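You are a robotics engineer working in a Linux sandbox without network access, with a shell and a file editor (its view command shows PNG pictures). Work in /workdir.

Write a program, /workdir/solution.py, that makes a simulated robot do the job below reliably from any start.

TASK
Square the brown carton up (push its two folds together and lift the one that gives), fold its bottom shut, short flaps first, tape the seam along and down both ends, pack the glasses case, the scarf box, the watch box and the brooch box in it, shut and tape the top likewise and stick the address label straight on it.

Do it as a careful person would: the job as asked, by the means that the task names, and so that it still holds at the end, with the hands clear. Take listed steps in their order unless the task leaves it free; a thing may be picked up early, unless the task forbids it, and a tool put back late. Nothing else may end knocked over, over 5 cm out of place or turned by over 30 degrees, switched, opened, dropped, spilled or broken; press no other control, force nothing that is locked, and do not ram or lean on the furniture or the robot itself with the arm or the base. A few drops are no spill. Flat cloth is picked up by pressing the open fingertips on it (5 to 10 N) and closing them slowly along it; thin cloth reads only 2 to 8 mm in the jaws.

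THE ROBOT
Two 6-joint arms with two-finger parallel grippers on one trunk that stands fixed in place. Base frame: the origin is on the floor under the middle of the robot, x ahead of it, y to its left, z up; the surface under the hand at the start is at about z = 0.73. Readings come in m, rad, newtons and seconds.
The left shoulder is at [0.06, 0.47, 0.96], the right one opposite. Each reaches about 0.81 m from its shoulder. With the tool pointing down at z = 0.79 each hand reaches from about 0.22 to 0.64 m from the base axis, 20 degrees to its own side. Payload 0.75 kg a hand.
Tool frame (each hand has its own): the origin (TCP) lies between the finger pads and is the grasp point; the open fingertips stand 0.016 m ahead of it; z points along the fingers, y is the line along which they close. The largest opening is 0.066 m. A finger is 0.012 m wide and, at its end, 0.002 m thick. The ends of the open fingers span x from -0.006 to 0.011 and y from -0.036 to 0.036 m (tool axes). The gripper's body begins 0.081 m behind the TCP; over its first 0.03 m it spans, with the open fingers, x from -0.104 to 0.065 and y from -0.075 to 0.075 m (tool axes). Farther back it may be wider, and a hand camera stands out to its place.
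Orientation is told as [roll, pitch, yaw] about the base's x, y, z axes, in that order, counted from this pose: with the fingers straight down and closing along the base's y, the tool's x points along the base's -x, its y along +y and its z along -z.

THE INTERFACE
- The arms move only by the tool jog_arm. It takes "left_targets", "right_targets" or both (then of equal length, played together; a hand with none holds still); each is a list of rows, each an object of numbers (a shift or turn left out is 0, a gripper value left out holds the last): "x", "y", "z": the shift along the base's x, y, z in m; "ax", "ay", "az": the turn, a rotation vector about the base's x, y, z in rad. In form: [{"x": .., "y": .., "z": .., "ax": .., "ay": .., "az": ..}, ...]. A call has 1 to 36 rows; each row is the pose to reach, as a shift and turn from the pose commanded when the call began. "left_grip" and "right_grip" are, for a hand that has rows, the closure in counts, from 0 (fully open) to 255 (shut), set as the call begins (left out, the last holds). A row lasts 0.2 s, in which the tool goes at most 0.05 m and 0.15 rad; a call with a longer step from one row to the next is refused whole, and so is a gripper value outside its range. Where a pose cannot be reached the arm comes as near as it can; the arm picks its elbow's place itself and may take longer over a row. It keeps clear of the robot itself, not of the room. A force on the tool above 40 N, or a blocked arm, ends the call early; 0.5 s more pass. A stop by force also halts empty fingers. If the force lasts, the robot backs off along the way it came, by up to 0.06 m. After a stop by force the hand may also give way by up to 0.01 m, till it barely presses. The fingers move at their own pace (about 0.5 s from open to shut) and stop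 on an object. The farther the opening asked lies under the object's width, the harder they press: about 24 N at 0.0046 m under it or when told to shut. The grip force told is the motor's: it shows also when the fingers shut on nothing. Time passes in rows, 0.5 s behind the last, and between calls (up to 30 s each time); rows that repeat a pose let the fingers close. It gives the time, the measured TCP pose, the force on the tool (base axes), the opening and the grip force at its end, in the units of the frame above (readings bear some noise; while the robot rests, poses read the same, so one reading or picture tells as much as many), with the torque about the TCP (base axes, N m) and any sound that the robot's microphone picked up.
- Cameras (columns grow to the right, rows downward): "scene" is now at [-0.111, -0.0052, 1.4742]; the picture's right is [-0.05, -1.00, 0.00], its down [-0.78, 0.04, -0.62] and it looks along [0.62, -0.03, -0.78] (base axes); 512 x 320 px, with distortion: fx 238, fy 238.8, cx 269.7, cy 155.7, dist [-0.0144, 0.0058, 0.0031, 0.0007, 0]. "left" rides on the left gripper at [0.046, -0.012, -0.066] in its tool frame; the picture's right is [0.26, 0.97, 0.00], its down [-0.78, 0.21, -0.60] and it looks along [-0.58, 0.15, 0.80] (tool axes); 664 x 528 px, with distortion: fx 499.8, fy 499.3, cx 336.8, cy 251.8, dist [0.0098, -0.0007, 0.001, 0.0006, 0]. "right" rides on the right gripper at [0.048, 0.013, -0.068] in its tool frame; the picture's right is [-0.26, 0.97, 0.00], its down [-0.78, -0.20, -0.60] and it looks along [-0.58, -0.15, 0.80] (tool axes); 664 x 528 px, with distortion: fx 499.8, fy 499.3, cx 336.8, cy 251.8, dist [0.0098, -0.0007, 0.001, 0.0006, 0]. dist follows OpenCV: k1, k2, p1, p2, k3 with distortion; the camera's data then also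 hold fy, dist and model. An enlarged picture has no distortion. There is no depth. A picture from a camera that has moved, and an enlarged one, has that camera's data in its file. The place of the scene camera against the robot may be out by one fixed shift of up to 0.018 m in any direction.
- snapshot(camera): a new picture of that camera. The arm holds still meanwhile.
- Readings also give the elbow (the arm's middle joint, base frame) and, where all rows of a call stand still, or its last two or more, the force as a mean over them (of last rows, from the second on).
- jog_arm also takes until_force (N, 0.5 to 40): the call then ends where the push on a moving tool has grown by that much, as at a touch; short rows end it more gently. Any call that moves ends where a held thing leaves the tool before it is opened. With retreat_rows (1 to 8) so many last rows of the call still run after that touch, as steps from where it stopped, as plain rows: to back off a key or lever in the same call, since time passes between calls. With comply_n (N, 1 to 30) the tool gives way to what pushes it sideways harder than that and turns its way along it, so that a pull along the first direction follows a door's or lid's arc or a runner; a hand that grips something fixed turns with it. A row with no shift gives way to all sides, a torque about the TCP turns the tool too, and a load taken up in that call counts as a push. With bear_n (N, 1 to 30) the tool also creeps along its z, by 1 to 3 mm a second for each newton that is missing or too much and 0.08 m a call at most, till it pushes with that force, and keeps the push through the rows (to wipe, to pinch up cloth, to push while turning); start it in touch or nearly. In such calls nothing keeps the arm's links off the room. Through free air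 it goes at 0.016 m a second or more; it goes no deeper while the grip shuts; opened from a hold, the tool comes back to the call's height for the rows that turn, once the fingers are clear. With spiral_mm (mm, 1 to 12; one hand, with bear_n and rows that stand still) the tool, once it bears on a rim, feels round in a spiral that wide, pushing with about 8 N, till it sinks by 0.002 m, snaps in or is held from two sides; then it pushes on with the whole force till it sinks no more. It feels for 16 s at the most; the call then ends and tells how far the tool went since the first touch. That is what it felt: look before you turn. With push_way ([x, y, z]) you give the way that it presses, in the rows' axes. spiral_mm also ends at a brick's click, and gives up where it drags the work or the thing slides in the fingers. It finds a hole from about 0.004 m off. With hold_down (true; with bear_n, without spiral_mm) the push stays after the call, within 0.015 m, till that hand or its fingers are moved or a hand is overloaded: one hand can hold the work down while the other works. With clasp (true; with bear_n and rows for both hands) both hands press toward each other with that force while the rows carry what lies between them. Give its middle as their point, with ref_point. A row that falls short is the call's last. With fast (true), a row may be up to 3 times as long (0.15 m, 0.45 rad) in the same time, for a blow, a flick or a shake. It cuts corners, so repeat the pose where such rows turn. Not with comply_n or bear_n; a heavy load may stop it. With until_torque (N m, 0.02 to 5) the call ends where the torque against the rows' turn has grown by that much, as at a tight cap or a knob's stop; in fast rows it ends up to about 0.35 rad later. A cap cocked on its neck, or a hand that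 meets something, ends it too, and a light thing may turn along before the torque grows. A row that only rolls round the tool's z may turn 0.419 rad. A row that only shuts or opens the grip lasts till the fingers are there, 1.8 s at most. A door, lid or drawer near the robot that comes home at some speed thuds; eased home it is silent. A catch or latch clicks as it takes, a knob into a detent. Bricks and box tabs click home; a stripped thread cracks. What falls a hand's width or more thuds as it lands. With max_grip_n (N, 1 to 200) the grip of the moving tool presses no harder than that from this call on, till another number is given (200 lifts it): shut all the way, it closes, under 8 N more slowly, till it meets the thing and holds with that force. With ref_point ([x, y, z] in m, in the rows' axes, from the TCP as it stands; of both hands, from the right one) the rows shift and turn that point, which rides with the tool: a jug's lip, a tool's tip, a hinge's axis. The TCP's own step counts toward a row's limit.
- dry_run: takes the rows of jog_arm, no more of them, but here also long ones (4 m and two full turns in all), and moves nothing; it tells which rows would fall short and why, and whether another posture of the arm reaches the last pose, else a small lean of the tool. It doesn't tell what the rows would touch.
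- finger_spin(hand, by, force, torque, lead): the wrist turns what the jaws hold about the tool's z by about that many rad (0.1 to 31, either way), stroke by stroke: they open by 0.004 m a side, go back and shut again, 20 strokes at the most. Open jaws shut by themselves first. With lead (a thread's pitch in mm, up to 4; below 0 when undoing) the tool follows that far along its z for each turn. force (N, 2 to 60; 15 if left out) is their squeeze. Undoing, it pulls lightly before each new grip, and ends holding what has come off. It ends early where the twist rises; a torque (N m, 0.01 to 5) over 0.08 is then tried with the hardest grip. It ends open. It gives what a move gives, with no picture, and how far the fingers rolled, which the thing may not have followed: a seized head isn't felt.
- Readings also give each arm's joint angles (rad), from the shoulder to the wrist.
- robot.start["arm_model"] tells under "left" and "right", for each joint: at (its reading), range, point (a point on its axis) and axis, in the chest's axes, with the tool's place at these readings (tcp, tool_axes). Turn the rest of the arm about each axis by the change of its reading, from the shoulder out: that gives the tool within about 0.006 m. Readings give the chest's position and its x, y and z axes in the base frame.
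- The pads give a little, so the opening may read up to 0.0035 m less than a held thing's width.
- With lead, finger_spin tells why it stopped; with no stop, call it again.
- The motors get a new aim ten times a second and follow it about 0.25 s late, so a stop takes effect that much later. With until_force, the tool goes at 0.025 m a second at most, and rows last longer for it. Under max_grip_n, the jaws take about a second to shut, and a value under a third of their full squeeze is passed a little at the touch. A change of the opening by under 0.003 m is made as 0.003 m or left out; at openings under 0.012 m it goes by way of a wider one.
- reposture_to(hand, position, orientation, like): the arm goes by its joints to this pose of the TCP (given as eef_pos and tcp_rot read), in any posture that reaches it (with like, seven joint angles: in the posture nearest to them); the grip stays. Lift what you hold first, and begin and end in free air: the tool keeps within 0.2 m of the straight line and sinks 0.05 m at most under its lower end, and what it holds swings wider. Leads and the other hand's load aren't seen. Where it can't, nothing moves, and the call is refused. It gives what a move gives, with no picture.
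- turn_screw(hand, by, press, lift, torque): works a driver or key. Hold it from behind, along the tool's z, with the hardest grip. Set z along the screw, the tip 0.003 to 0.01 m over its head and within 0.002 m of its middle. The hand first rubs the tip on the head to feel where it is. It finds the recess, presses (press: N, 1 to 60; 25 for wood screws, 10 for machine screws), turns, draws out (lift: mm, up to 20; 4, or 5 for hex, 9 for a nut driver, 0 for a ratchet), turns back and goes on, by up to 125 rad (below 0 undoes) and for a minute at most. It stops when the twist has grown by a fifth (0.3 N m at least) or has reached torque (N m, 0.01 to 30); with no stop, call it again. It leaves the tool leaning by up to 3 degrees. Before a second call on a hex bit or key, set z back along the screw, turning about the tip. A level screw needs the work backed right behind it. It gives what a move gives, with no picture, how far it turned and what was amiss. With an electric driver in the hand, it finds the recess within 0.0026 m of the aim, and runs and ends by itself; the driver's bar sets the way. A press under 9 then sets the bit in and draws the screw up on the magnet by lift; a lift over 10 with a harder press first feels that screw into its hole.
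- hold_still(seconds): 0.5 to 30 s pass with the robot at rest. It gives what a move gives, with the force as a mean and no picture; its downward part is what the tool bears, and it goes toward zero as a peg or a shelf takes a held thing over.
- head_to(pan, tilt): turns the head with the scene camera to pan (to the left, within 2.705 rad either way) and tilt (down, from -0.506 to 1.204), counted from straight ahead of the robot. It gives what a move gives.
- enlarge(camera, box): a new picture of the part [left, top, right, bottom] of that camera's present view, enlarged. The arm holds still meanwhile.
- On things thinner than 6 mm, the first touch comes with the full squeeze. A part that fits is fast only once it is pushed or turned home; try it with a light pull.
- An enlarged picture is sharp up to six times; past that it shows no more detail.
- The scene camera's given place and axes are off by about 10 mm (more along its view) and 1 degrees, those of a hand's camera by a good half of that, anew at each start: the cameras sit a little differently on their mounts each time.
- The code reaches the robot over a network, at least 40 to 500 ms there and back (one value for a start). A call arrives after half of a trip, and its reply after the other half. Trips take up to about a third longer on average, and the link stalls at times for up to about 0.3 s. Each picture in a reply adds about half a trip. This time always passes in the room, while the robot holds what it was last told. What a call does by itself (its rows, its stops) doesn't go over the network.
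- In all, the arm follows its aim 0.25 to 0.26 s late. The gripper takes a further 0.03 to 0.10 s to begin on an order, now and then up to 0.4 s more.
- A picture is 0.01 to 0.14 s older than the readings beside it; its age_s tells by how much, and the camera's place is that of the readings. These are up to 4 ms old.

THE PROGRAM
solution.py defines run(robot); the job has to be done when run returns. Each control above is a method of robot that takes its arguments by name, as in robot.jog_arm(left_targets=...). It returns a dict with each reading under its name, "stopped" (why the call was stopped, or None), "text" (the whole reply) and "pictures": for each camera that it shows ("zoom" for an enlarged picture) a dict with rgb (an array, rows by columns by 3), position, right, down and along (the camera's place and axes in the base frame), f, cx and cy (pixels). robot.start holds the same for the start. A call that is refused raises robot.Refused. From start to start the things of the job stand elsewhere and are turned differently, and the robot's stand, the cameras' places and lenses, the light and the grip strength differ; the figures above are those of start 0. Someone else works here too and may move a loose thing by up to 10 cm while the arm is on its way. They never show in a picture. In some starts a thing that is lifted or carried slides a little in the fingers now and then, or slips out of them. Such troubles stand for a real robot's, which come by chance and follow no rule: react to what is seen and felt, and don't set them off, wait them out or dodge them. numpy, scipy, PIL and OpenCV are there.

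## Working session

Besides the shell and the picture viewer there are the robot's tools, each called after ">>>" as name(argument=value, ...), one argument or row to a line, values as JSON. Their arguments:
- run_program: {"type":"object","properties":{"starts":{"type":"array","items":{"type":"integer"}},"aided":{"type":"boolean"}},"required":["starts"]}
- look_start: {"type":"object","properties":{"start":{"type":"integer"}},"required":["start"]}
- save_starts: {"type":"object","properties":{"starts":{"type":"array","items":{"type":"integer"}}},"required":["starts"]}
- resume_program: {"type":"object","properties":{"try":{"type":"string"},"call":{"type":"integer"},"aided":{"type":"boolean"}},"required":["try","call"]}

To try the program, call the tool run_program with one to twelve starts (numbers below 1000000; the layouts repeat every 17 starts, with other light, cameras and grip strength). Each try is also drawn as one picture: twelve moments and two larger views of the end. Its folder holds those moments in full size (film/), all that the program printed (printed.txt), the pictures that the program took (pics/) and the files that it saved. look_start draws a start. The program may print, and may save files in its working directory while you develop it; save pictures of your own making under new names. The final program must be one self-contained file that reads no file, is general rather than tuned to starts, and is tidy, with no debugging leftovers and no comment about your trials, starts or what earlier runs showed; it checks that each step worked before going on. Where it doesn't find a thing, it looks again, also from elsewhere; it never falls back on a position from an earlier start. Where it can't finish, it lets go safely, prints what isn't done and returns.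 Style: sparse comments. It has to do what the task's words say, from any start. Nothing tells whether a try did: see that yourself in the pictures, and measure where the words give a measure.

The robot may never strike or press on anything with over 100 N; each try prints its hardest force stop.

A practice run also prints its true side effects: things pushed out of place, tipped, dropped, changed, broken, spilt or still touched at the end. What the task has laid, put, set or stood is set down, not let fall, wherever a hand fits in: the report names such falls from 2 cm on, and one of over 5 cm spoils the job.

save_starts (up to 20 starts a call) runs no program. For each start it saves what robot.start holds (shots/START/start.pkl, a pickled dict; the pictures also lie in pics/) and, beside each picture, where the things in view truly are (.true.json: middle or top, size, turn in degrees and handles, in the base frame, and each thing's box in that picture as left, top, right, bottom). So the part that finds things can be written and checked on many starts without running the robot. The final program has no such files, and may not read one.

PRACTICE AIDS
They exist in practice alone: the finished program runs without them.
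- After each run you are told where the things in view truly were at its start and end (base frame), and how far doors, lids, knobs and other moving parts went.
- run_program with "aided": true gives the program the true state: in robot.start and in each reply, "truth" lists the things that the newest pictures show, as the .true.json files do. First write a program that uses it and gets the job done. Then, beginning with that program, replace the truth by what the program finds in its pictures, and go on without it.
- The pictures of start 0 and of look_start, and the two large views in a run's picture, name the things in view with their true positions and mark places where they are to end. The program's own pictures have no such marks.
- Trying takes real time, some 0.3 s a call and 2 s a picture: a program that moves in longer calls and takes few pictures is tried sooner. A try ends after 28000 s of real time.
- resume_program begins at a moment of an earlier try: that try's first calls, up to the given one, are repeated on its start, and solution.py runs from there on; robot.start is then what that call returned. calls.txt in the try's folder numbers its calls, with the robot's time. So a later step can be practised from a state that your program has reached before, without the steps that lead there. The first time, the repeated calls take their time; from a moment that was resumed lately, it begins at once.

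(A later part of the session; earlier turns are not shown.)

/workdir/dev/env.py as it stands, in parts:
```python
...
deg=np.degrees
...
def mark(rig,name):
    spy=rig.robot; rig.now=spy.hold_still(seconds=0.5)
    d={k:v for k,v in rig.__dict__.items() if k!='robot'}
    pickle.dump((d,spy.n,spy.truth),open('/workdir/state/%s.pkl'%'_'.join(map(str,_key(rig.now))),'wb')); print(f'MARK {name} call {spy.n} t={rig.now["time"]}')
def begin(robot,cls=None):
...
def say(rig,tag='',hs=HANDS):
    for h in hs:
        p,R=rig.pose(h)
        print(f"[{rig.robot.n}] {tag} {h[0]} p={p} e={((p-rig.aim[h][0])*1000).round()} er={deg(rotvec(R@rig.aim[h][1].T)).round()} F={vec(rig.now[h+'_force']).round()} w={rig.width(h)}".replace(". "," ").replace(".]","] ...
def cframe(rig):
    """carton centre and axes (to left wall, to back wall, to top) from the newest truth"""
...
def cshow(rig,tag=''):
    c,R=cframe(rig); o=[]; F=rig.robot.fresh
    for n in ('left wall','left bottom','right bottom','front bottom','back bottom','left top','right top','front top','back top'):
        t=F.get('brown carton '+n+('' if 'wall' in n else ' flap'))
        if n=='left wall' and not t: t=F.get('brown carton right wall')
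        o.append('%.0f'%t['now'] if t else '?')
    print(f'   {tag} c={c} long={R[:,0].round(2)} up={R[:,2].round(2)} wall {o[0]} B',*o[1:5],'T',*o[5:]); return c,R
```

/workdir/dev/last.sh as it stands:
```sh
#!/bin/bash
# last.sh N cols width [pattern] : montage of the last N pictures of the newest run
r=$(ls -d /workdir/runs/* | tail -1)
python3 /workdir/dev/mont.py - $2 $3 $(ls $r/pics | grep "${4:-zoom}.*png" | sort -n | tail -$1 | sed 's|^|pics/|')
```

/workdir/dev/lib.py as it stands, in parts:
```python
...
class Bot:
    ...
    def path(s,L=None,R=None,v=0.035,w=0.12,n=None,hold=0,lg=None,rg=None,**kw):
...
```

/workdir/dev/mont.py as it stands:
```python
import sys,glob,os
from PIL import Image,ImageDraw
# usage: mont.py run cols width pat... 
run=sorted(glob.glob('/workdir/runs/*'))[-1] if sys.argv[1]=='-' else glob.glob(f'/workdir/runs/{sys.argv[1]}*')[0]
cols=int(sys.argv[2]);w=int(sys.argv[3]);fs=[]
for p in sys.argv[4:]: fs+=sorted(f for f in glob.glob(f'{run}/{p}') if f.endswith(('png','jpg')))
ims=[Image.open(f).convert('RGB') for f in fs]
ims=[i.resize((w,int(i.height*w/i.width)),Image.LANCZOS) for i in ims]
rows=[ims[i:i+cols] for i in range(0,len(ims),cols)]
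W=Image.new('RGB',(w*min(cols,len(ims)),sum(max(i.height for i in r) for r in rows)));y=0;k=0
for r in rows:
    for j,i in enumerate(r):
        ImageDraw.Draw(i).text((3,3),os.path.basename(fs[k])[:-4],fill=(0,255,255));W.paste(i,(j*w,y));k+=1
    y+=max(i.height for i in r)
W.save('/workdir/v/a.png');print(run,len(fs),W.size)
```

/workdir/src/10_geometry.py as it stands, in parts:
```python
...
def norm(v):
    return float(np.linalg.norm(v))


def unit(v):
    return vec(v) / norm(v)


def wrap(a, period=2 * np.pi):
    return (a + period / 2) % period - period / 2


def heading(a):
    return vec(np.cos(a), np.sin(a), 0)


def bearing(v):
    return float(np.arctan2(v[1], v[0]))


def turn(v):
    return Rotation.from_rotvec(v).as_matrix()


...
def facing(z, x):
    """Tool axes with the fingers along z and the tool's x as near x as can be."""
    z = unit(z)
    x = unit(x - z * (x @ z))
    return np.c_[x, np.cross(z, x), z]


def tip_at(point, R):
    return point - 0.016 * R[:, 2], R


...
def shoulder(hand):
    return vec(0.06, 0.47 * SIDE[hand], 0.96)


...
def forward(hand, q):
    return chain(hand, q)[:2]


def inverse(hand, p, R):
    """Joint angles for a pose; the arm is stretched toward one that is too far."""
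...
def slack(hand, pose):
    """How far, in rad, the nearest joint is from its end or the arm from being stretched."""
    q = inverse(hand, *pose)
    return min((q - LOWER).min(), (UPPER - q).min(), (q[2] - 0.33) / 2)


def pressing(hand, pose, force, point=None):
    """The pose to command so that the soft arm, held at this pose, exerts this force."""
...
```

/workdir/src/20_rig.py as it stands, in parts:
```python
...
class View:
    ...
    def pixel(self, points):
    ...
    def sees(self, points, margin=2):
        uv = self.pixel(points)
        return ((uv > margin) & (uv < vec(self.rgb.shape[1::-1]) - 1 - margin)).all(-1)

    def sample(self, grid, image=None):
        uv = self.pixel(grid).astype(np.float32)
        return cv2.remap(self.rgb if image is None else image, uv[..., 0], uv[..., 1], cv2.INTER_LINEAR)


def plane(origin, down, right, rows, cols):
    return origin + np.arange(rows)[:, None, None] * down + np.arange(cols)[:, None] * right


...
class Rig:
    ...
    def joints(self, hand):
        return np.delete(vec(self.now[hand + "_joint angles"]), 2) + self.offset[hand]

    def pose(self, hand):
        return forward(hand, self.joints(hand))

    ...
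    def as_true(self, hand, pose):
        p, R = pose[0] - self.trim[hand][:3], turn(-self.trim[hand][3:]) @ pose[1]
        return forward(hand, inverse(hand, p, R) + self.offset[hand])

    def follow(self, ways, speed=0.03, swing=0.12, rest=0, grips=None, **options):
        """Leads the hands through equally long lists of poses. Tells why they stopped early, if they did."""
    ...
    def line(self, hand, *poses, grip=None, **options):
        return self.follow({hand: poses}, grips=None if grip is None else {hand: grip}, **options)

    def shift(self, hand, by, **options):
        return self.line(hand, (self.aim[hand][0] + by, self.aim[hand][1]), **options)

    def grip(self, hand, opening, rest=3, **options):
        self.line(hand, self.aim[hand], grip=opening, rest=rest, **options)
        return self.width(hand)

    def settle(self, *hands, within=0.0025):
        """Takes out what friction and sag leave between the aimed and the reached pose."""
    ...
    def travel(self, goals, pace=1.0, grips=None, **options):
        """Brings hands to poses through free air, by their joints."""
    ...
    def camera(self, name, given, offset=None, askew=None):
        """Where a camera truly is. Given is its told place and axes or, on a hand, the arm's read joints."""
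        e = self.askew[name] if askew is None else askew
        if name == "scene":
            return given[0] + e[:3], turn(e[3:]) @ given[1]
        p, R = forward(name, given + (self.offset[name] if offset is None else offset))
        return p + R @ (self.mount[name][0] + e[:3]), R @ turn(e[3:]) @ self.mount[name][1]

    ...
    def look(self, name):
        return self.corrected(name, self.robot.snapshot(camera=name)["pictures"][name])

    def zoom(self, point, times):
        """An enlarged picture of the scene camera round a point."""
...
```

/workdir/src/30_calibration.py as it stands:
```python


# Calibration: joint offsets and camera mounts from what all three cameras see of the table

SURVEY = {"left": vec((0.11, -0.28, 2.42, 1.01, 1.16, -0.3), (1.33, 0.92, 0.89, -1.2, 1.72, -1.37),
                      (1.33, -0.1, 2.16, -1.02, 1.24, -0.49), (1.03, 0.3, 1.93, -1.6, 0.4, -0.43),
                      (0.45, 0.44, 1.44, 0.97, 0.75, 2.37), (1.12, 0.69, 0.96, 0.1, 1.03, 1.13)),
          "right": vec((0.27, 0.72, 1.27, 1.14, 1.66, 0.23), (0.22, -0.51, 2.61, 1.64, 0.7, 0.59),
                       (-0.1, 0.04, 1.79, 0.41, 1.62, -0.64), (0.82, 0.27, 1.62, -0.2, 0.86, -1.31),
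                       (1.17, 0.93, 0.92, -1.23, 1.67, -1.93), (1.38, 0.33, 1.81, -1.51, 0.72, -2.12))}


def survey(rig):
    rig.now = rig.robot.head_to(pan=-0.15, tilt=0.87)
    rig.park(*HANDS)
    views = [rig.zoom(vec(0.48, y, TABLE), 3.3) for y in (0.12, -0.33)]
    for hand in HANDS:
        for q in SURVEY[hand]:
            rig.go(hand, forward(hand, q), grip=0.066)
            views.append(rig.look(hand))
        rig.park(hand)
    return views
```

View /workdir/v/a.png

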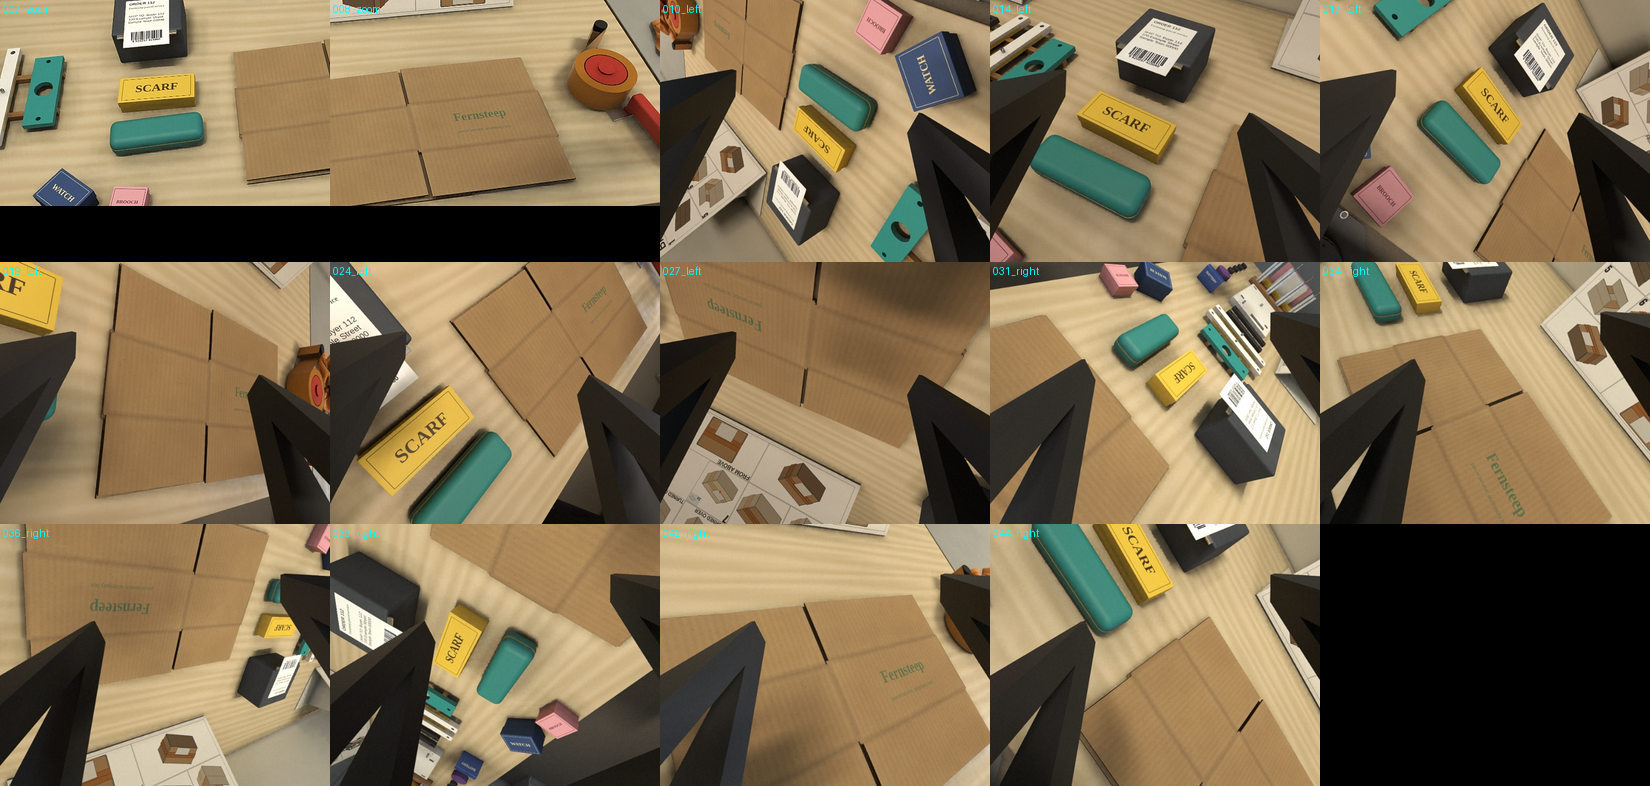

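```bash
cd /workdir; cat >> src/30_calibration.py <<'E'


def landmarks(view):
    """Spots of a picture, found in its view from above: their rays in camera axes, places and descriptors."""
    grid = plane(vec(0.8, 0.45, 0.745), -X * 0.001, -Y * 0.001, 600, 1100)
    grey = view.sample(grid, cv2.cvtColor(view.rgb, cv2.COLOR_RGB2GRAY))
    usable = view.sees(grid, 6) & (np.linalg.norm(grid - view.place, axis=-1) < view.focal[0] * 0.0016)
    grey = np.clip(grey * (150 / max(np.median(grey[usable]), 20)), 0, 255).astype(np.uint8)
    usable = cv2.erode(usable.astype(np.uint8), np.ones((11, 11), np.uint8))
    sift = cv2.SIFT_create(900, contrastThreshold=0.008)
    spots = {k.pt: k for k in sift.detect(grey, usable) if k.size < 22}
    for k in spots.values():
        k.angle = 0
    spots, looks = sift.compute(grey, list(spots.values()))
    if not spots:
        return np.zeros((0, 3)), np.zeros((0, 3)), np.zeros((0, 128))
    uv = vec([k.pt for k in spots]) - 0.25
    places = grid[0, 0] - 0.001 * (uv[:, 1:] * X + uv[:, :1] * Y)
    rays = (places - view.place) @ view.axes
    return rays / np.linalg.norm(rays, axis=1)[:, None], places, np.sqrt(looks / looks.sum(1)[:, None])


def match_views(views):
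    """Pairs of rays that may show the same spot, as view numbers and rays."""
    found = [landmarks(v) for v in views]
    pairs = []
    for i, (rays_a, places_a, looks_a) in enumerate(found):
        for j, (rays_b, places_b, looks_b) in enumerate(found[:i]):
            if min(len(rays_a), len(rays_b)) < 3 or views[i].name == views[j].name == "scene":
                continue
            d = np.sqrt(np.maximum(2 - 2 * looks_a @ looks_b.T, 0))
            d[np.linalg.norm(places_a[:, None, :2] - places_b[:, :2], axis=-1) > 0.09] = 0.7
            best, two = d.argmin(1), np.partition(d, 1, axis=1)
            for a in np.flatnonzero((two[:, 0] < 0.75 * two[:, 1]) & (two[:, 0] < 0.42) & (d.argmin(0)[best] == np.arange(len(best)))):
                pairs.append(((i, a), (j, best[a])))
    return found, pairs


def calibrate(rig, views):
    """Fits the offsets. Gives the number of spots that agree."""
    found, pairs = match_views(views)
    spread = np.r_[[0.015, 0.012, 0.012, 0.04, 0.03, 0.06] * 2, ([0.005] * 3 + [0.01] * 3) * 2, [0.015] * 3, [0.02] * 3]

    def unpack(x):
        x = (x * spread).reshape(5, 6)
        return dict(zip(HANDS, x[:2])), dict(zip(HANDS + ("scene",), x[2:]))

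    def misses(x, track, view, ray):
        offset, askew = unpack(x)
        cameras = [rig.camera(v.name, v.given, offset.get(v.name), askew[v.name]) for v in views]
        origin = vec([c[0] for c in cameras])[view]
        way = np.einsum("nij,nj->ni", vec([c[1] for c in cameras])[view], ray)
        across = np.eye(3) - way[:, :, None] * way[:, None]
        lhs, rhs = np.tile(np.diag([0, 0, 1e-4]), (track.max() + 1, 1, 1)), np.tile(1e-4 * 0.75 * Z, (track.max() + 1, 1))
        np.add.at(lhs, track, across)
        np.add.at(rhs, track, np.einsum("nij,nj->ni", across, origin))
        points = np.linalg.solve(lhs, rhs[..., None])[track, :, 0]
        return np.einsum("nij,nj->ni", across, points - origin), points[:, 2]

    def listed(tracks):
        rows = [(t, i, found[i][0][a]) for t, spots in enumerate(tracks) for i, a in spots]
        return [np.array(column) for column in zip(*rows)]

    def agreeing(tracks, x, limit, band):
        data = listed(tracks)
        miss, height = misses(x, *data)
        bad = set(data[0][(np.linalg.norm(miss, axis=1) > limit) | (abs(height - 0.775) > band)])
        return [t for k, t in enumerate(tracks) if k not in bad]

    def fit(tracks, x, scale):
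        data = listed(tracks)

        def residuals(x):
            miss = misses(x, *data)[0] / scale
            size = (miss ** 2).sum(1, keepdims=True) + 1e-12
            return np.r_[(miss * np.sqrt(np.log1p(size) / size)).ravel() * 0.5, x]
        return least_squares(residuals, x, diff_step=None, max_nfev=12).x

    x = np.zeros(len(spread))
    for limit, band, scale in ((0.02, 0.12, 0.004), (0.006, 0.08, 0.0015), (0.002, 0.07, 0.0007)):
        kept = agreeing(pairs, x, limit, band) if pairs else []
        if len(kept) < 60:
            return 0
        x = fit(kept, x, scale)
    group = {}
    for a, b in agreeing(pairs, x, 0.001, 0.065):
        joined = group.get(a, {a}) | group.get(b, {b})
        group.update(dict.fromkeys(joined, joined))
    tracks = agreeing([sorted(t) for t in {frozenset(t) for t in group.values()}], x, 0.003, 0.065)
    rig.offset, rig.askew = unpack(fit(tracks, x, 0.0006))
    for h in HANDS:
        rig.aim[h] = rig.as_true(h, rig.sent[h])
    for view in views + [rig.overview]:
        view.place, view.axes = rig.camera(view.name, view.given)
    rig.dbg = (np.bincount(listed(tracks)[1], minlength=len(views)), len(pairs), misses(fit(tracks, x, 0.0006), *listed(tracks)))
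    return len(tracks)
E
cat > dev/tcal.py <<'E'
import sys; sys.path.insert(0,'/workdir/dev')
from env import *
def offline(d):
    views,mount,truth,E=pickle.load(open(d+'/views.pkl','rb'))[:4]
    rig=Rig.__new__(Rig); rig.mount=mount; rig.offset={h:np.zeros(6) for h in HANDS}; rig.askew={c:np.zeros(6) for c in HANDS+('scene',)}
    rig.trim={h:np.zeros(6) for h in HANDS}; rig.sent=dict(PARK); rig.aim=dict(PARK); rig.overview=views[0]
    return rig,views,truth
if __name__=='__main__':
  for d in sorted(glob.glob(f'/workdir/runs/{sys.argv[1]}*')):
    rig,views,truth=offline(d); t=time.time(); n=calibrate(rig,views)
    m,z=rig.dbg[2]; hz,e=np.histogram(z,np.arange(.7,.83,.002)); 
    print(os.path.basename(d),n,'pairs',rig.dbg[1],rig.dbg[0],'rms %.2f'%(np.sqrt((m**2).sum(1).mean())*1e3),'label z',np.median(z[abs(z-.805)<.012]).round(4),'t %.0f'%(time.time()-t))
    print('   ',deg(rig.offset['left']).round(2),deg(rig.offset['right']).round(2))
    if len(sys.argv)>2: print([(k,(v[:3]*1e3).round(1),deg(v[3:]).round(2)) for k,v in rig.askew.items()]); print([(round(a,3),b) for a,b in zip(e.tolist(),hz.tolist()) if b>15])
E
OMP_NUM_THREADS=1 python3 dev/tcal.py 021 v
```

```text
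021_start1 723 pairs 3002 [174 114 195 180 219 106 188 118 157 196 166 138 111 116] rms 0.50 label z 0.8042 t 8
    [ 0.88  0.16  0.16 -2.21 -0.03 -5.67] [-1.5  -0.48  0.76  4.66 -0.45 -3.38]
[('left', array([ 1.7, -0.5,  8.5]), array([-0.61, -0.14,  0.16])), ('right', array([-0.6, -9. ,  4.5]), array([-0.3, -0.3,  0. ])), ('scene', array([ 4.9, -6.9, -1.9]), array([-0.95,  0.69, -0.43]))]
[(0.724, 16), (0.726, 24), (0.728, 110), (0.73, 99), (0.732, 60), (0.734, 48), (0.736, 91), (0.738, 62), (0.74, 192), (0.742, 456), (0.744, 21), (0.75, 28), (0.752, 22), (0.758, 352), (0.76, 24), (0.77, 25), (0.8, 49), (0.802, 86), (0.804, 250)]
```

```bash
cd /workdir; python3 - <<'E'
import sys; sys.path.insert(0,'/workdir/dev')
from env import *
o=pickle.load(open('/workdir/runs/020_start1/cal.pkl','rb'))
Q=vec([x[0] for x in o]); C=vec([x[3]['centre'] for x in o])
for d in ([0.88,0.16,0.16,-2.21,-0.03,-5.67],[.78,-.02,.06,-2.15,-.28,-5.67]):
    p,R=forward('left',Q+rad(d)); loc=np.einsum('nij,ni->nj',R,C-p); m=loc.mean(0); e=C-p-R@m
    print(m*1e3,e.mean(0)*1e3,e.std(0)*1e3, 'first',p[0],deg(bearing(-R[0][:,0])),o[0][3]['yaw'],o[1][3]['yaw'],deg(bearing(-R[1][:,0])))
E
cat > dev/step.py <<'E'
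from env import *
def run(robot):
    rig=begin(robot); go=rig.go; E=[]
    def go2(h,pose,**kw):
        go(h,pose,**kw); E.append((h,inverse(h,*pose),rig.joints(h)))
    rig.go=go2
    views=survey(rig); del rig.go
    pickle.dump((views,rig.mount,rig.robot.truth,E),open('views.pkl','wb'))
    n=calibrate(rig,views); print(n); del rig.dbg
    mark(rig,'calibrated')
E
```

```text
[ 8.831 -0.491  7.574] [ 1.675 -0.821  1.234] [0.647 0.511 0.617] first [0.482 0.102 0.751] -99.75793479620846 -93.0 -92.0 -98.2458613153224
[ 9.027 -0.527  9.063] [ 0.072 -0.202  0.063] [0.561 0.431 0.633] first [0.484 0.101 0.753] -99.62847017017741 -93.0 -92.0 -98.15794444112456
```

```bash
cd /workdir; python3 - <<'E'
import sys; sys.path.insert(0,'/workdir/dev')
from tcal import *
rig,views,truth=offline('/workdir/runs/021_start1'); calibrate(rig,views); out=[]
for v in (views[7],views[12]):
    p,R=forward(v.name,v.given+rig.offset[v.name]); im=cv2.resize(v.rgb,None,fx=3,fy=3,interpolation=cv2.INTER_CUBIC); im=(255*(im/255)**.6).astype(np.uint8)
    for y in (-1,1):
        P=vec([(-.006,y*.034,.016),(.006,y*.034,.016),(.006,y*.036,.016),(.011,y*.036,.016)]); uv=v.pixel(p+P@R.T); U=((uv+.5)*3).astype(int)
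        for u in U: cv2.circle(im,tuple(u.tolist()),3,(255,0,0),-1)
        c=U.mean(0).astype(int); out.append(im[max(0,c[1]-150):c[1]+200,c[0]-175:c[0]+175][:350].copy())
cv2.imwrite('v/a.png',np.hstack([cv2.resize(o,(350,350)) for o in out])[...,::-1])
E
```

```text
(no output)
```

View /workdir/v/a.png

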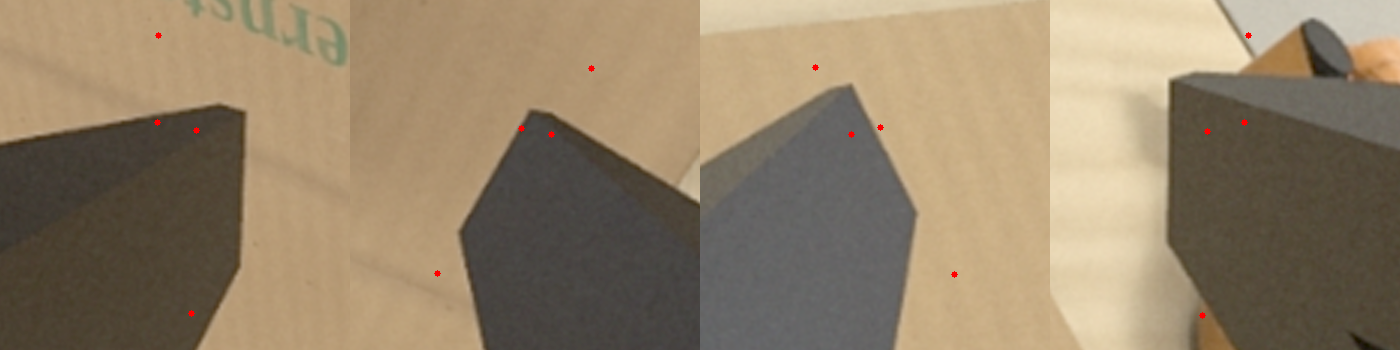

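```bash
cd /workdir
sed -i '/rig.dbg = /d' src/30_calibration.py
cat > src/50_carton.py <<'E'


# Handling the carton

LONG, SHORT, WALL, FLAP, BOARD = 0.24, 0.17, 0.101, 0.085, 0.0035
FULL = 0.066


class Box:
    """The squared carton standing with an end up: middle, bearing of its long side and height of its rim."""

    def __init__(self, middle, yaw, rim):
        self.middle, self.yaw, self.rim = vec(middle[0], middle[1], 0), yaw, rim
        self.along, self.across = heading(yaw), heading(yaw + np.pi / 2)

    def at(self, along, across, up=0.0):
        return self.middle + self.along * along + self.across * across + Z * (self.rim + up)

    def near_yaw(self, yaw):
        return Box(self.middle, yaw + wrap(self.yaw - yaw, np.pi), self.rim)

    def block(self, up=FLAP + 0.005, splay=0.0):
        return block(self.middle, self.yaw, LONG / 2 + 0.005, SHORT / 2 + 0.005 + splay, self.rim + up)


def roomiest(hand, ways):
    """Of several ways for a hand, the one that keeps its joints farthest from their ends."""
    def worth(way):
        q = vec([inverse(hand, *pose) for pose in way])
        jump = abs(np.diff(q, axis=0)).max() if len(q) > 1 else 0
        return min(min(slack(hand, pose) for pose in way), 0.3) - 0.02 * abs(q[:, 5]).max() - (jump > 2)
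    return max(ways, key=worth)


def square_up(rig, middle, left):
    """Pushes the folds of the flat carton together and bends it past square, so that it springs back to square."""
    middle = vec(middle[0], middle[1], TABLE)
    fold, hinge = middle + left * LONG / 2, middle - left * LONG / 2 + Z * BOARD
    toward = unit((fold - shoulder("left")) * vec(1, 1, 0) - 0.6 * left)
    stop_axes = facing(toward * np.sin(rad(35)) - Z * np.cos(rad(35)), np.cross(Z, toward))
    stop = tip_at(fold + left * 0.003, stop_axes)

    def pusher(angle, lean=0.0, push=0.0, press=0.0, clear=0.0):
        corner = hinge + SHORT * (Z * np.sin(rad(angle)) - left * np.cos(rad(angle))) - left * (0.002 + clear) + Z * 0.002
        R = facing(-Z * np.cos(rad(lean)) - left * np.sin(rad(lean)), left)
        force = unit(fold - corner) * push - Z * press
        return pressing("right", (corner - R @ vec(0.011, 0, 0.004), R), force, corner)

    def stopper(push):
        return pressing("left", stop, -left * push - Z * 7, fold)

    def raised(pose, by):
        return pose[0] + by, pose[1]

    rig.blocks["clutter"][5] = 0.80
    rig.travel({"left": raised(stop, left * 0.014 + Z * 0.1), "right": raised(pusher(2, clear=0.014), Z * 0.1)},
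               grips={"left": 0, "right": 0.035})
    rig.follow({"left": [raised(stop, left * 0.014 + Z * 0.02)], "right": [raised(pusher(2, clear=0.014), Z * 0.02)]})
    rig.settle(*HANDS)
    rig.follow({"left": [raised(stop, left * 0.014), stopper(0), stopper(11)],
                "right": [pusher(2, clear=0.014), pusher(2), pusher(2, push=12)]}, speed=0.008, rest=1)
    rig.note("squeezed")
    steps = ((6, 12, 0, 0), (12, 11, 0, 0), (20, 8, 0, 0), (30, 6, 0, 0), (45, 4, 8, 1), (60, 3, 16, 3), (72, 1.5, 25, 6))
    rig.follow({"left": [stopper(push) for _, push, _, _ in steps],
                "right": [pusher(angle, lean, push, press) for angle, push, lean, press in steps]}, speed=0.012)
    rig.note("raised")
    rig.line("left", raised(stop, left * 0.02 + Z * 0.03), raised(stop, left * 0.1 + Z * 0.14), raised(stop, left * 0.22 + Z * 0.2))
    rig.line("right", *[pusher(a, 25 + (a - 72) / 4, 0, 7) for a in (80, 90, 100, 110, 120, 128, 135)], speed=0.015, rest=2)
    rig.note("overbent")
    rig.line("right", *[pusher(a, 25 + (a - 72) / 4, 0, (a - 90) / 10) for a in (125, 110, 95, 85)],
             raised(pusher(85, 20, clear=0.04), Z * 0.05), speed=0.025)


def clasp(rig, middle, axis, half, offset, target, target_axis, angle, lift):
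    """Takes the carton between the fingertips by two opposite walls, turns it about their axis and sets it down."""
    def hands(centre, n, gap, roll, tilt, push=0.0):
        out = {}
        for hand in HANDS:
            M = turn(n * roll)
            point = centre + SIDE[hand] * n * (half + gap) + M @ offset
            R = facing(-SIDE[hand] * n, M @ (-Z * np.sign(np.cos(angle / 2) - 0.1)))
            R = turn(R[:, 1] * np.sign(R[2, 0]) * -tilt * abs(R[2, 0])) @ R
            out[hand] = pressing(hand, tip_at(point, R), -SIDE[hand] * n * push, point)
        return out

    def lead(steps, **options):
        return rig.follow({h: [s[h] for s in steps] for h in HANDS}, **options)

    tilt, push = rad(15), 4.5
    rig.travel(hands(middle + Z * 0.05, axis, 0.04, 0, tilt), grips=dict.fromkeys(HANDS, 0.045))
    lead([hands(middle, axis, 0.015, 0, tilt)], speed=0.02)
    rig.settle(*HANDS)
    lead([hands(middle, axis, 0, 0, tilt, push)], speed=0.008, rest=1)
    rig.note("clasped")
    top = vec(target[0], target[1], lift)
    steps = [hands(middle + Z * 0.03, axis, 0, 0, tilt, push)]
    for t in np.linspace(0, 1, 1 + int(abs(angle) / rad(10)))[1:]:
        s = min(1, 0.3 + 2 * t)
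        steps.append(hands(middle + (top - middle) * s, unit(axis + (target_axis - axis) * s), 0, angle * t, tilt, push))
    lead(steps, speed=0.02, swing=0.1, rest=1)
    rig.note("turned")
    lead([hands(target, target_axis, 0, angle, tilt, push)], speed=0.012, rest=1)
    rig.note("down")
    lead([hands(target, target_axis, 0.012, angle, tilt)], speed=0.01)
    lead([hands(target + Z * 0.02, target_axis, 0.06, angle, tilt)])


def flap_way(hand, hinge, inward, arc, tilt=rad(40)):
    """Poses that lead the upper fingertip of the open, tilted hand round a hinge: (angle from upright, radius, force)."""
    ways = []
    for sign in (1, -1):
        R = facing(inward * np.sin(tilt) - Z * np.cos(tilt), sign * np.cross(Z, inward))
        finger = R @ vec(0.003, 0.034 * np.sign(R[2, 1]), 0.016)
        way = []
        for angle, radius, force in arc:
            out, onward = Z * np.cos(rad(angle)) + inward * np.sin(rad(angle)), inward * np.cos(rad(angle)) - Z * np.sin(rad(angle))
            point = hinge + out * radius - onward * BOARD
            way.append(pressing(hand, (point - finger, R), onward * force, point))
        ways.append(way)
    return roomiest(hand, ways)


def fold_short_flaps(rig, box):
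    """Both short flaps at once, well past flat, so that they stay down."""
    box = box.near_yaw(np.pi / 2)
    arc = [(-35, 0.06, 0), (-15, 0.05, 0)] + [(a, 0.045, 2) for a in range(0, 135, 15)] + [(135, 0.045, 4)]
    ways = {h: flap_way(h, box.at(SIDE[h] * LONG / 2, 0, -0.004), -SIDE[h] * box.along, arc) for h in HANDS}
    rig.travel({h: w[0] for h, w in ways.items()}, grips=dict.fromkeys(HANDS, FULL))
    rig.follow({h: w[1:2] for h, w in ways.items()})
    rig.settle(*HANDS)
    rig.follow({h: w[2:8] for h, w in ways.items()}, speed=0.01)
    rig.note("half")
    rig.follow({h: w[8:] for h, w in ways.items()}, speed=0.01, rest=2)
    rig.note("bent")
    rig.follow({h: [(w[-1][0] + Z * 0.05, w[-1][1]), (w[0][0] + Z * 0.03, w[0][1])] for h, w in ways.items()}, speed=0.02)


def swing_round(rig, box, target):
    """Pinches the long flap nearer to the right arm and slides the carton to the target."""
    angle = wrap(target.yaw - box.yaw, np.pi) if abs(wrap(target.yaw - box.yaw)) > rad(120) else wrap(target.yaw - box.yaw)
    half = Box((box.middle + target.middle) / 2, box.yaw + angle / 2, box.rim)
    side = np.sign(half.across @ (shoulder("right") - half.middle))
    ways = []
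    for sign in (1, -1):
        stages = [Box(box.middle + (target.middle - box.middle) * t, box.yaw + angle * t, box.rim) for t in np.linspace(0, 1, 10)]
        ways.append([(b.at(0, side * (SHORT + BOARD) / 2, FLAP - 0.02), facing(-Z, sign * b.along)) for b in stages])
    way = roomiest("right", ways)
    rig.go("right", (way[0][0] + Z * 0.06, way[0][1]), grip=0.05)
    rig.line("right", way[0], speed=0.02)
    rig.settle("right")
    rig.grip("right", 0)
    rig.note("pinched")
    rig.line("right", *[(p + Z * 0.004, R) for p, R in way], speed=0.015, swing=0.08)
    rig.settle("right")
    rig.note("swung")
    rig.grip("right", 0.04)
    rig.shift("right", Z * 0.06)
E
cat >> dev/env.py <<'E'
def _note(rig,tag,times=2.2):
    rig.zoom(vec(0.42,-0.17,0.87),times); cshow(rig,tag)
    if getattr(rig,'verbose',1): say(rig,tag)
Rig.note=_note
def true_box(rig):
    rig.look('scene'); c,R=cframe(rig); return Box(c,bearing(R[:,0]),c[2]+0.051)
E
cat > dev/step.py <<'E'
from env import *
def run(robot):
    rig=begin(robot)
    calibrate(rig,survey(rig)); mark(rig,'calibrated')
    t=rig.robot.truth['brown carton']
    square_up(rig,t['centre'],heading(rad(t['yaw']+180)))
    rig.note('squared'); mark(rig,'squared')
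    c,C=cframe(rig); n=unit(C[:,0]*vec(1,1,0))
    rig.blocks['carton']=block(c,bearing(n),.125,.14,.91)
    clasp(rig,c,n,.1235,Z*0.02,vec(.42,-.15,.866),Y,rad(90),.91)
    rig.note('stood'); mark(rig,'stood')
    box=true_box(rig); rig.blocks['carton']=box.block()
    fold_short_flaps(rig,box); rig.note('shorts'); mark(rig,'shorts')
E
```

```text
(no output)
```

>>> run_program(
  starts=[1],
  aided=true,
)

```text
start 1: the program ran to its end; ended at 177 s after 82 calls; force stops 2, the hardest at 42 N; side effects: none; picture: runs/022_start1/film.png
truly, at the start (base frame, m): brown carton middle [0.437, -0.145, 0.732], turned -90.0 degrees; glasses case middle [0.403, 0.105, 0.748], turned -89.0 degrees; brown carton inside top [0.392, -0.145, 0.818], turned -90.0 degrees; scarf box middle [0.487, 0.105, 0.745], turned -92.0 degrees; watch box middle [0.303, 0.233, 0.75], turned -132.0 degrees; brooch box middle [0.282, 0.145, 0.744], turned -100.0 degrees; address label middle [0.6, 0.115, 0.805], turned -90.0 degrees; brown carton back bottom flap middle [0.343, -0.315, 0.742], turned to 0.0 degrees (shut 90.0, open 0.0); brown carton back wall middle [0.437, -0.315, 0.742], turned to 178.0 degrees (shut 90.0, open 0.0); brown carton front bottom flap middle [0.343, -0.145, 0.732], turned to 0.0 degrees (shut 90.0, open 0.0); brown carton left bottom flap middle [0.347, -0.11, 0.739], turned to 0.0 degrees (shut 90.0, open 0.0); brown carton left wall middle [0.437, -0.11, 0.739], turned to 2.0 degrees (shut 90.0, open 0.0); brown carton back top flap middle [0.531, -0.315, 0.742], turned to 0.0 degrees (shut 90.0, open 0.0); brown carton front top flap middle [0.531, -0.145, 0.732], turned to 0.0 degrees (shut 90.0, open 0.0); brown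 carton left top flap middle [0.527, -0.11, 0.739], turned to 0.0 degrees (shut 90.0, open 0.0); red tape gun middle [0.451, -0.566, 0.759], turned 10.0 degrees
truly, at the end (base frame, m): brown carton middle [0.406, -0.108, 0.732], turned -86.0 degrees; glasses case middle [0.399, 0.089, 0.748], turned -88.0 degrees; brown carton inside top [0.361, -0.11, 0.818], turned -86.0 degrees; scarf box middle [0.487, 0.105, 0.745], turned -92.0 degrees; watch box middle [0.303, 0.233, 0.75], turned -132.0 degrees; brooch box middle [0.282, 0.145, 0.744], turned -100.0 degrees; address label middle [0.6, 0.115, 0.805], turned -90.0 degrees; brown carton left wall middle [0.403, -0.072, 0.739], turned to 2.0 degrees (shut 90.0, open 0.0); brown carton left bottom flap middle [0.314, -0.078, 0.739], turned to 0.0 degrees (shut 90.0, open 0.0); brown carton front bottom flap middle [0.312, -0.114, 0.732], turned to 0.1 degrees (shut 90.0, open 0.0); brown carton left top flap middle [0.493, -0.067, 0.739], turned to 0.0 degrees (shut 90.0, open 0.0); brown carton right top flap middle [0.509, -0.306, 0.735], turned to -0.1 degrees (shut 90.0, open 0.0); brown carton front top flap middle [0.499, -0.101, 0.732], turned to 0.0 degrees (shut 90.0, open 0.0); red tape gun middle [0.457, -0.546, 0.759], turned 4.0 degrees; brown carton back top flap middle [0.51, -0.271, 0.741], turned to 0.4 degrees (shut 90.0, open 0.0); brown carton back wall middle [0.417, -0.277, 0.742], turned to 178.0 degrees (shut 90.0, open 0.0)
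truly, parts that move: brown carton back bottom flap turns from 90 (shut) to 0 (open) degrees: 0 at the start, 0 to 0.3 on the way, 0.3 at the end; brown carton back wall turns from 90 (shut) to 0 (open) degrees: 178 at the start, 178 to 178 on the way, 178 at the end; brown carton front bottom flap turns from 90 (shut) to 0 (open) degrees: 0 at the start, 0 to 0.1 on the way, 0.1 at the end; brown carton left bottom flap turns from 90 (shut) to 0 (open) degrees: 0 at the start, 0 to 0 on the way, 0 at the end; brown carton left wall turns from 90 (shut) to 0 (open) degrees: 2 at the start, 2 to 2 on the way, 2 at the end; brown carton back top flap turns from 90 (shut) to 0 (open) degrees: 0 at the start, 0 to 0.4 on the way, 0.4 at the end; brown carton front top flap turns from 90 (shut) to 0 (open) degrees: 0 at the start, 0 to 0 on the way, 0 at the end; brown carton left top flap turns from 90 (shut) to 0 (open) degrees: 0 at the start, 0 to 0 on the way, 0 at the end
T 0 ? 0 0
[62] down l p=[ 0.428 -0.022 0.872] e=[ 1 -1 4] er=[ 2 -0 1] F=[-4 2 2] w=0.0448
[62] down r p=[ 0.433 -0.279 0.867] e=[-2 -0 1] er=[-1 1 0] F=[-4 -0 2] w=0.045
   [63]>> hardest press of base, trunk or arm so far: 42 N
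   [64]>> hardest press of base, trunk or arm so far: 42 N
   stood c=[ 0.445 -0.228  0.697] long=[-0.27  0.64  0.71] up=[0.94 0.04 0.33] wall 2 B 0 ? ? 0 T 0 ? 0 0
[65] stood l p=[0.443 0.047 0.88 ] e=[ 3 -2 -6] er=[2 0 1] F=[ 4 -2 -4] w=0.0448
[65] stood r p=[ 0.44 -0.349 0.878] e=[-0 1 -8] er=[-0 1 0] F=[-1 0 -2] w=0.045
   [66]>> hardest press of base, trunk or arm so far: 42 N
MARK stood call 66 t=151.8
   [68]>> hardest press of base, trunk or arm so far: 42 N
   [69]>> hardest press of base, trunk or arm so far: 42 N
   [70]>> hardest press of base, trunk or arm so far: 42 N
   [71]>> hardest press of base, trunk or arm so far: 42 N
   [72]>> hardest press of base, trunk or arm so far: 42 N
   [73]>> hardest press of base, trunk or arm so far: 42 N
   [74]>> hardest press of base, trunk or arm so far: 42 N
   [75]>> hardest press of base, trunk or arm so far: 42 N
   [76]>> hardest press of base, trunk or arm so far: 42 N | stopped in row 13 (left hand): the force on the tool passed its limit at 42 N (the readings are from after the stop); the commanded pose is now the m
   half c=[ 0.43  -0.229  0.705] long=[-0.04  0.58  0.81] up=[1.   0.07 0.  ] wall 2 B 0 ? 0 0 T 0 ? 0 0
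[77] half l p=[ 0.408 -0.12  0.771] e=[ 8 15 -17] er=[2 1 1] F=[ 2 -1 4] w=0.0654
[77] half r p=[ 0.508 -0.35  0.777] e=[10 -0 18] er=[ 0 -2 -0] F=[ 1 -0 4] w=0.0656
   [78]>> hardest press of base, trunk or arm so far: 42 N | stopped in row 7 (left hand): the force on the tool passed its limit at 40 N (the readings are from after the stop); the commanded pose is now the me
   bent c=[ 0.431 -0.23   0.705] long=[-0.04  0.58  0.81] up=[ 1.    0.08 -0.  ] wall 2 B 0 ? 0 0 T 0 ? 0 0
[79] bent l p=[ 0.41 -0.124 0.773] e=[ 8 14 -16] er=[2 1 1] F=[-1 2 5] w=0.0654
[79] bent r p=[ 0.511 -0.35  0.777] e=[11 -0 19] er=[ 0 -3 -0] F=[-3 1 4] w=0.0654
   [80]>> hardest press of base, trunk or arm so far: 42 N
   shorts c=[ 0.41  -0.176  0.705] long=[-0.04  0.58  0.81] up=[1.   0.06 0.  ] wall 2 B 0 ? 0 0 T 0 ? 0 0
[81] shorts l p=[ 0.379 -0.033 0.79 ] e=[ 7 15 -22] er=[2 1 1] F=[ 4 -4 -3] w=0.0658
[81] shorts r p=[ 0.534 -0.406 0.826] e=[11 -1 15] er=[ 0 -3 0] F=[-5 0 -0] w=0.066
   [82]>> hardest press of base, trunk or arm so far: 42 N
MARK shorts call 82 t=176.8
```

```bash
cd /workdir; dev/last.sh 11 4 400; head -c 1500 $(ls -d runs/* | tail -1)/printed.txt
```

```text
/workdir/runs/022_start1 11 (1600, 750)
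MARK calibrated call 37 t=88.5
   squeezed c=[ 0.424 -0.229  0.712] long=[0.3  0.81 0.51] up=[ 0.87 -0.   -0.5 ] wall 2 B -0 -0 0 0 T -0 ? ? 0
[45] squeezed l p=[ 0.431 -0.015 0.747] e=[32 22 9] er=[-0 -0 3] F=[-4 17 8] w=0.0
[45] squeezed r p=[ 0.437 -0.443 0.745] e=[ 3 -31 -1] er=[-1 0 -1] F=[ 1 -14  9] w=0.035
   raised c=[ 0.43  -0.225  0.705] long=[-0.01  0.58  0.81] up=[ 1.    0.03 -0.  ] wall 2 B 0 ? 0 0 T 0 ? 0 0
[47] raised l p=[ 0.421 -0.023 0.745] e=[ -1 -13 18] er=[-2 -0 0] F=[-2 -0 9] w=0.0
[47] raised r p=[ 0.428 -0.322 0.891] e=[-4 -1 -6] er=[-0 1 0] F=[-4 -3 1] w=0.035
   overbent c=[ 0.43  -0.225  0.705] long=[-0.01  0.58  0.81] up=[ 1.    0.03 -0.  ] wall 2 B 0 ? 0 0 T 0 ? 0 0
[50] overbent l p=[0.442 0.202 0.949] e=[ 8 -5 6] er=[-1 0 0] F=[ 3 -2 -1] w=0.0
[50] overbent r p=[ 0.431 -0.154 0.846] e=[-2 -4 -8] er=[-1 1 -0] F=[-6 -8 0] w=0.035
   squared c=[ 0.431 -0.241  0.737] long=[-0.    0.06  1.  ] up=[1.   0.03 0.  ] wall ? B ? ? 0 0 T ? ? 0 0
[52] squared l p=[0.442 0.202 0.95 ] e=[ 8 -5 7] er=[-1 0 0] F=[ 3 -1 -2] w=0.0
[52] squared r p=[ 0.437 -0.331 0.948] e=[ -0 -0 -14] er=[-1 1 0] F=[ 5 2 -1] w=0.035
MARK squared call 53 t=123.6
   [56]>> the right wrist leant on something, up to 42 N | hardest press of base, trunk or arm so far: 42 N | stopped in row 3 (right hand): the arm was blocked (hand on something outside); the commanded pose i
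   [57]>> the right wrist leant on something, up to 35 N | hardest press of base, trunk or arm so far: 42 N
   clas
```

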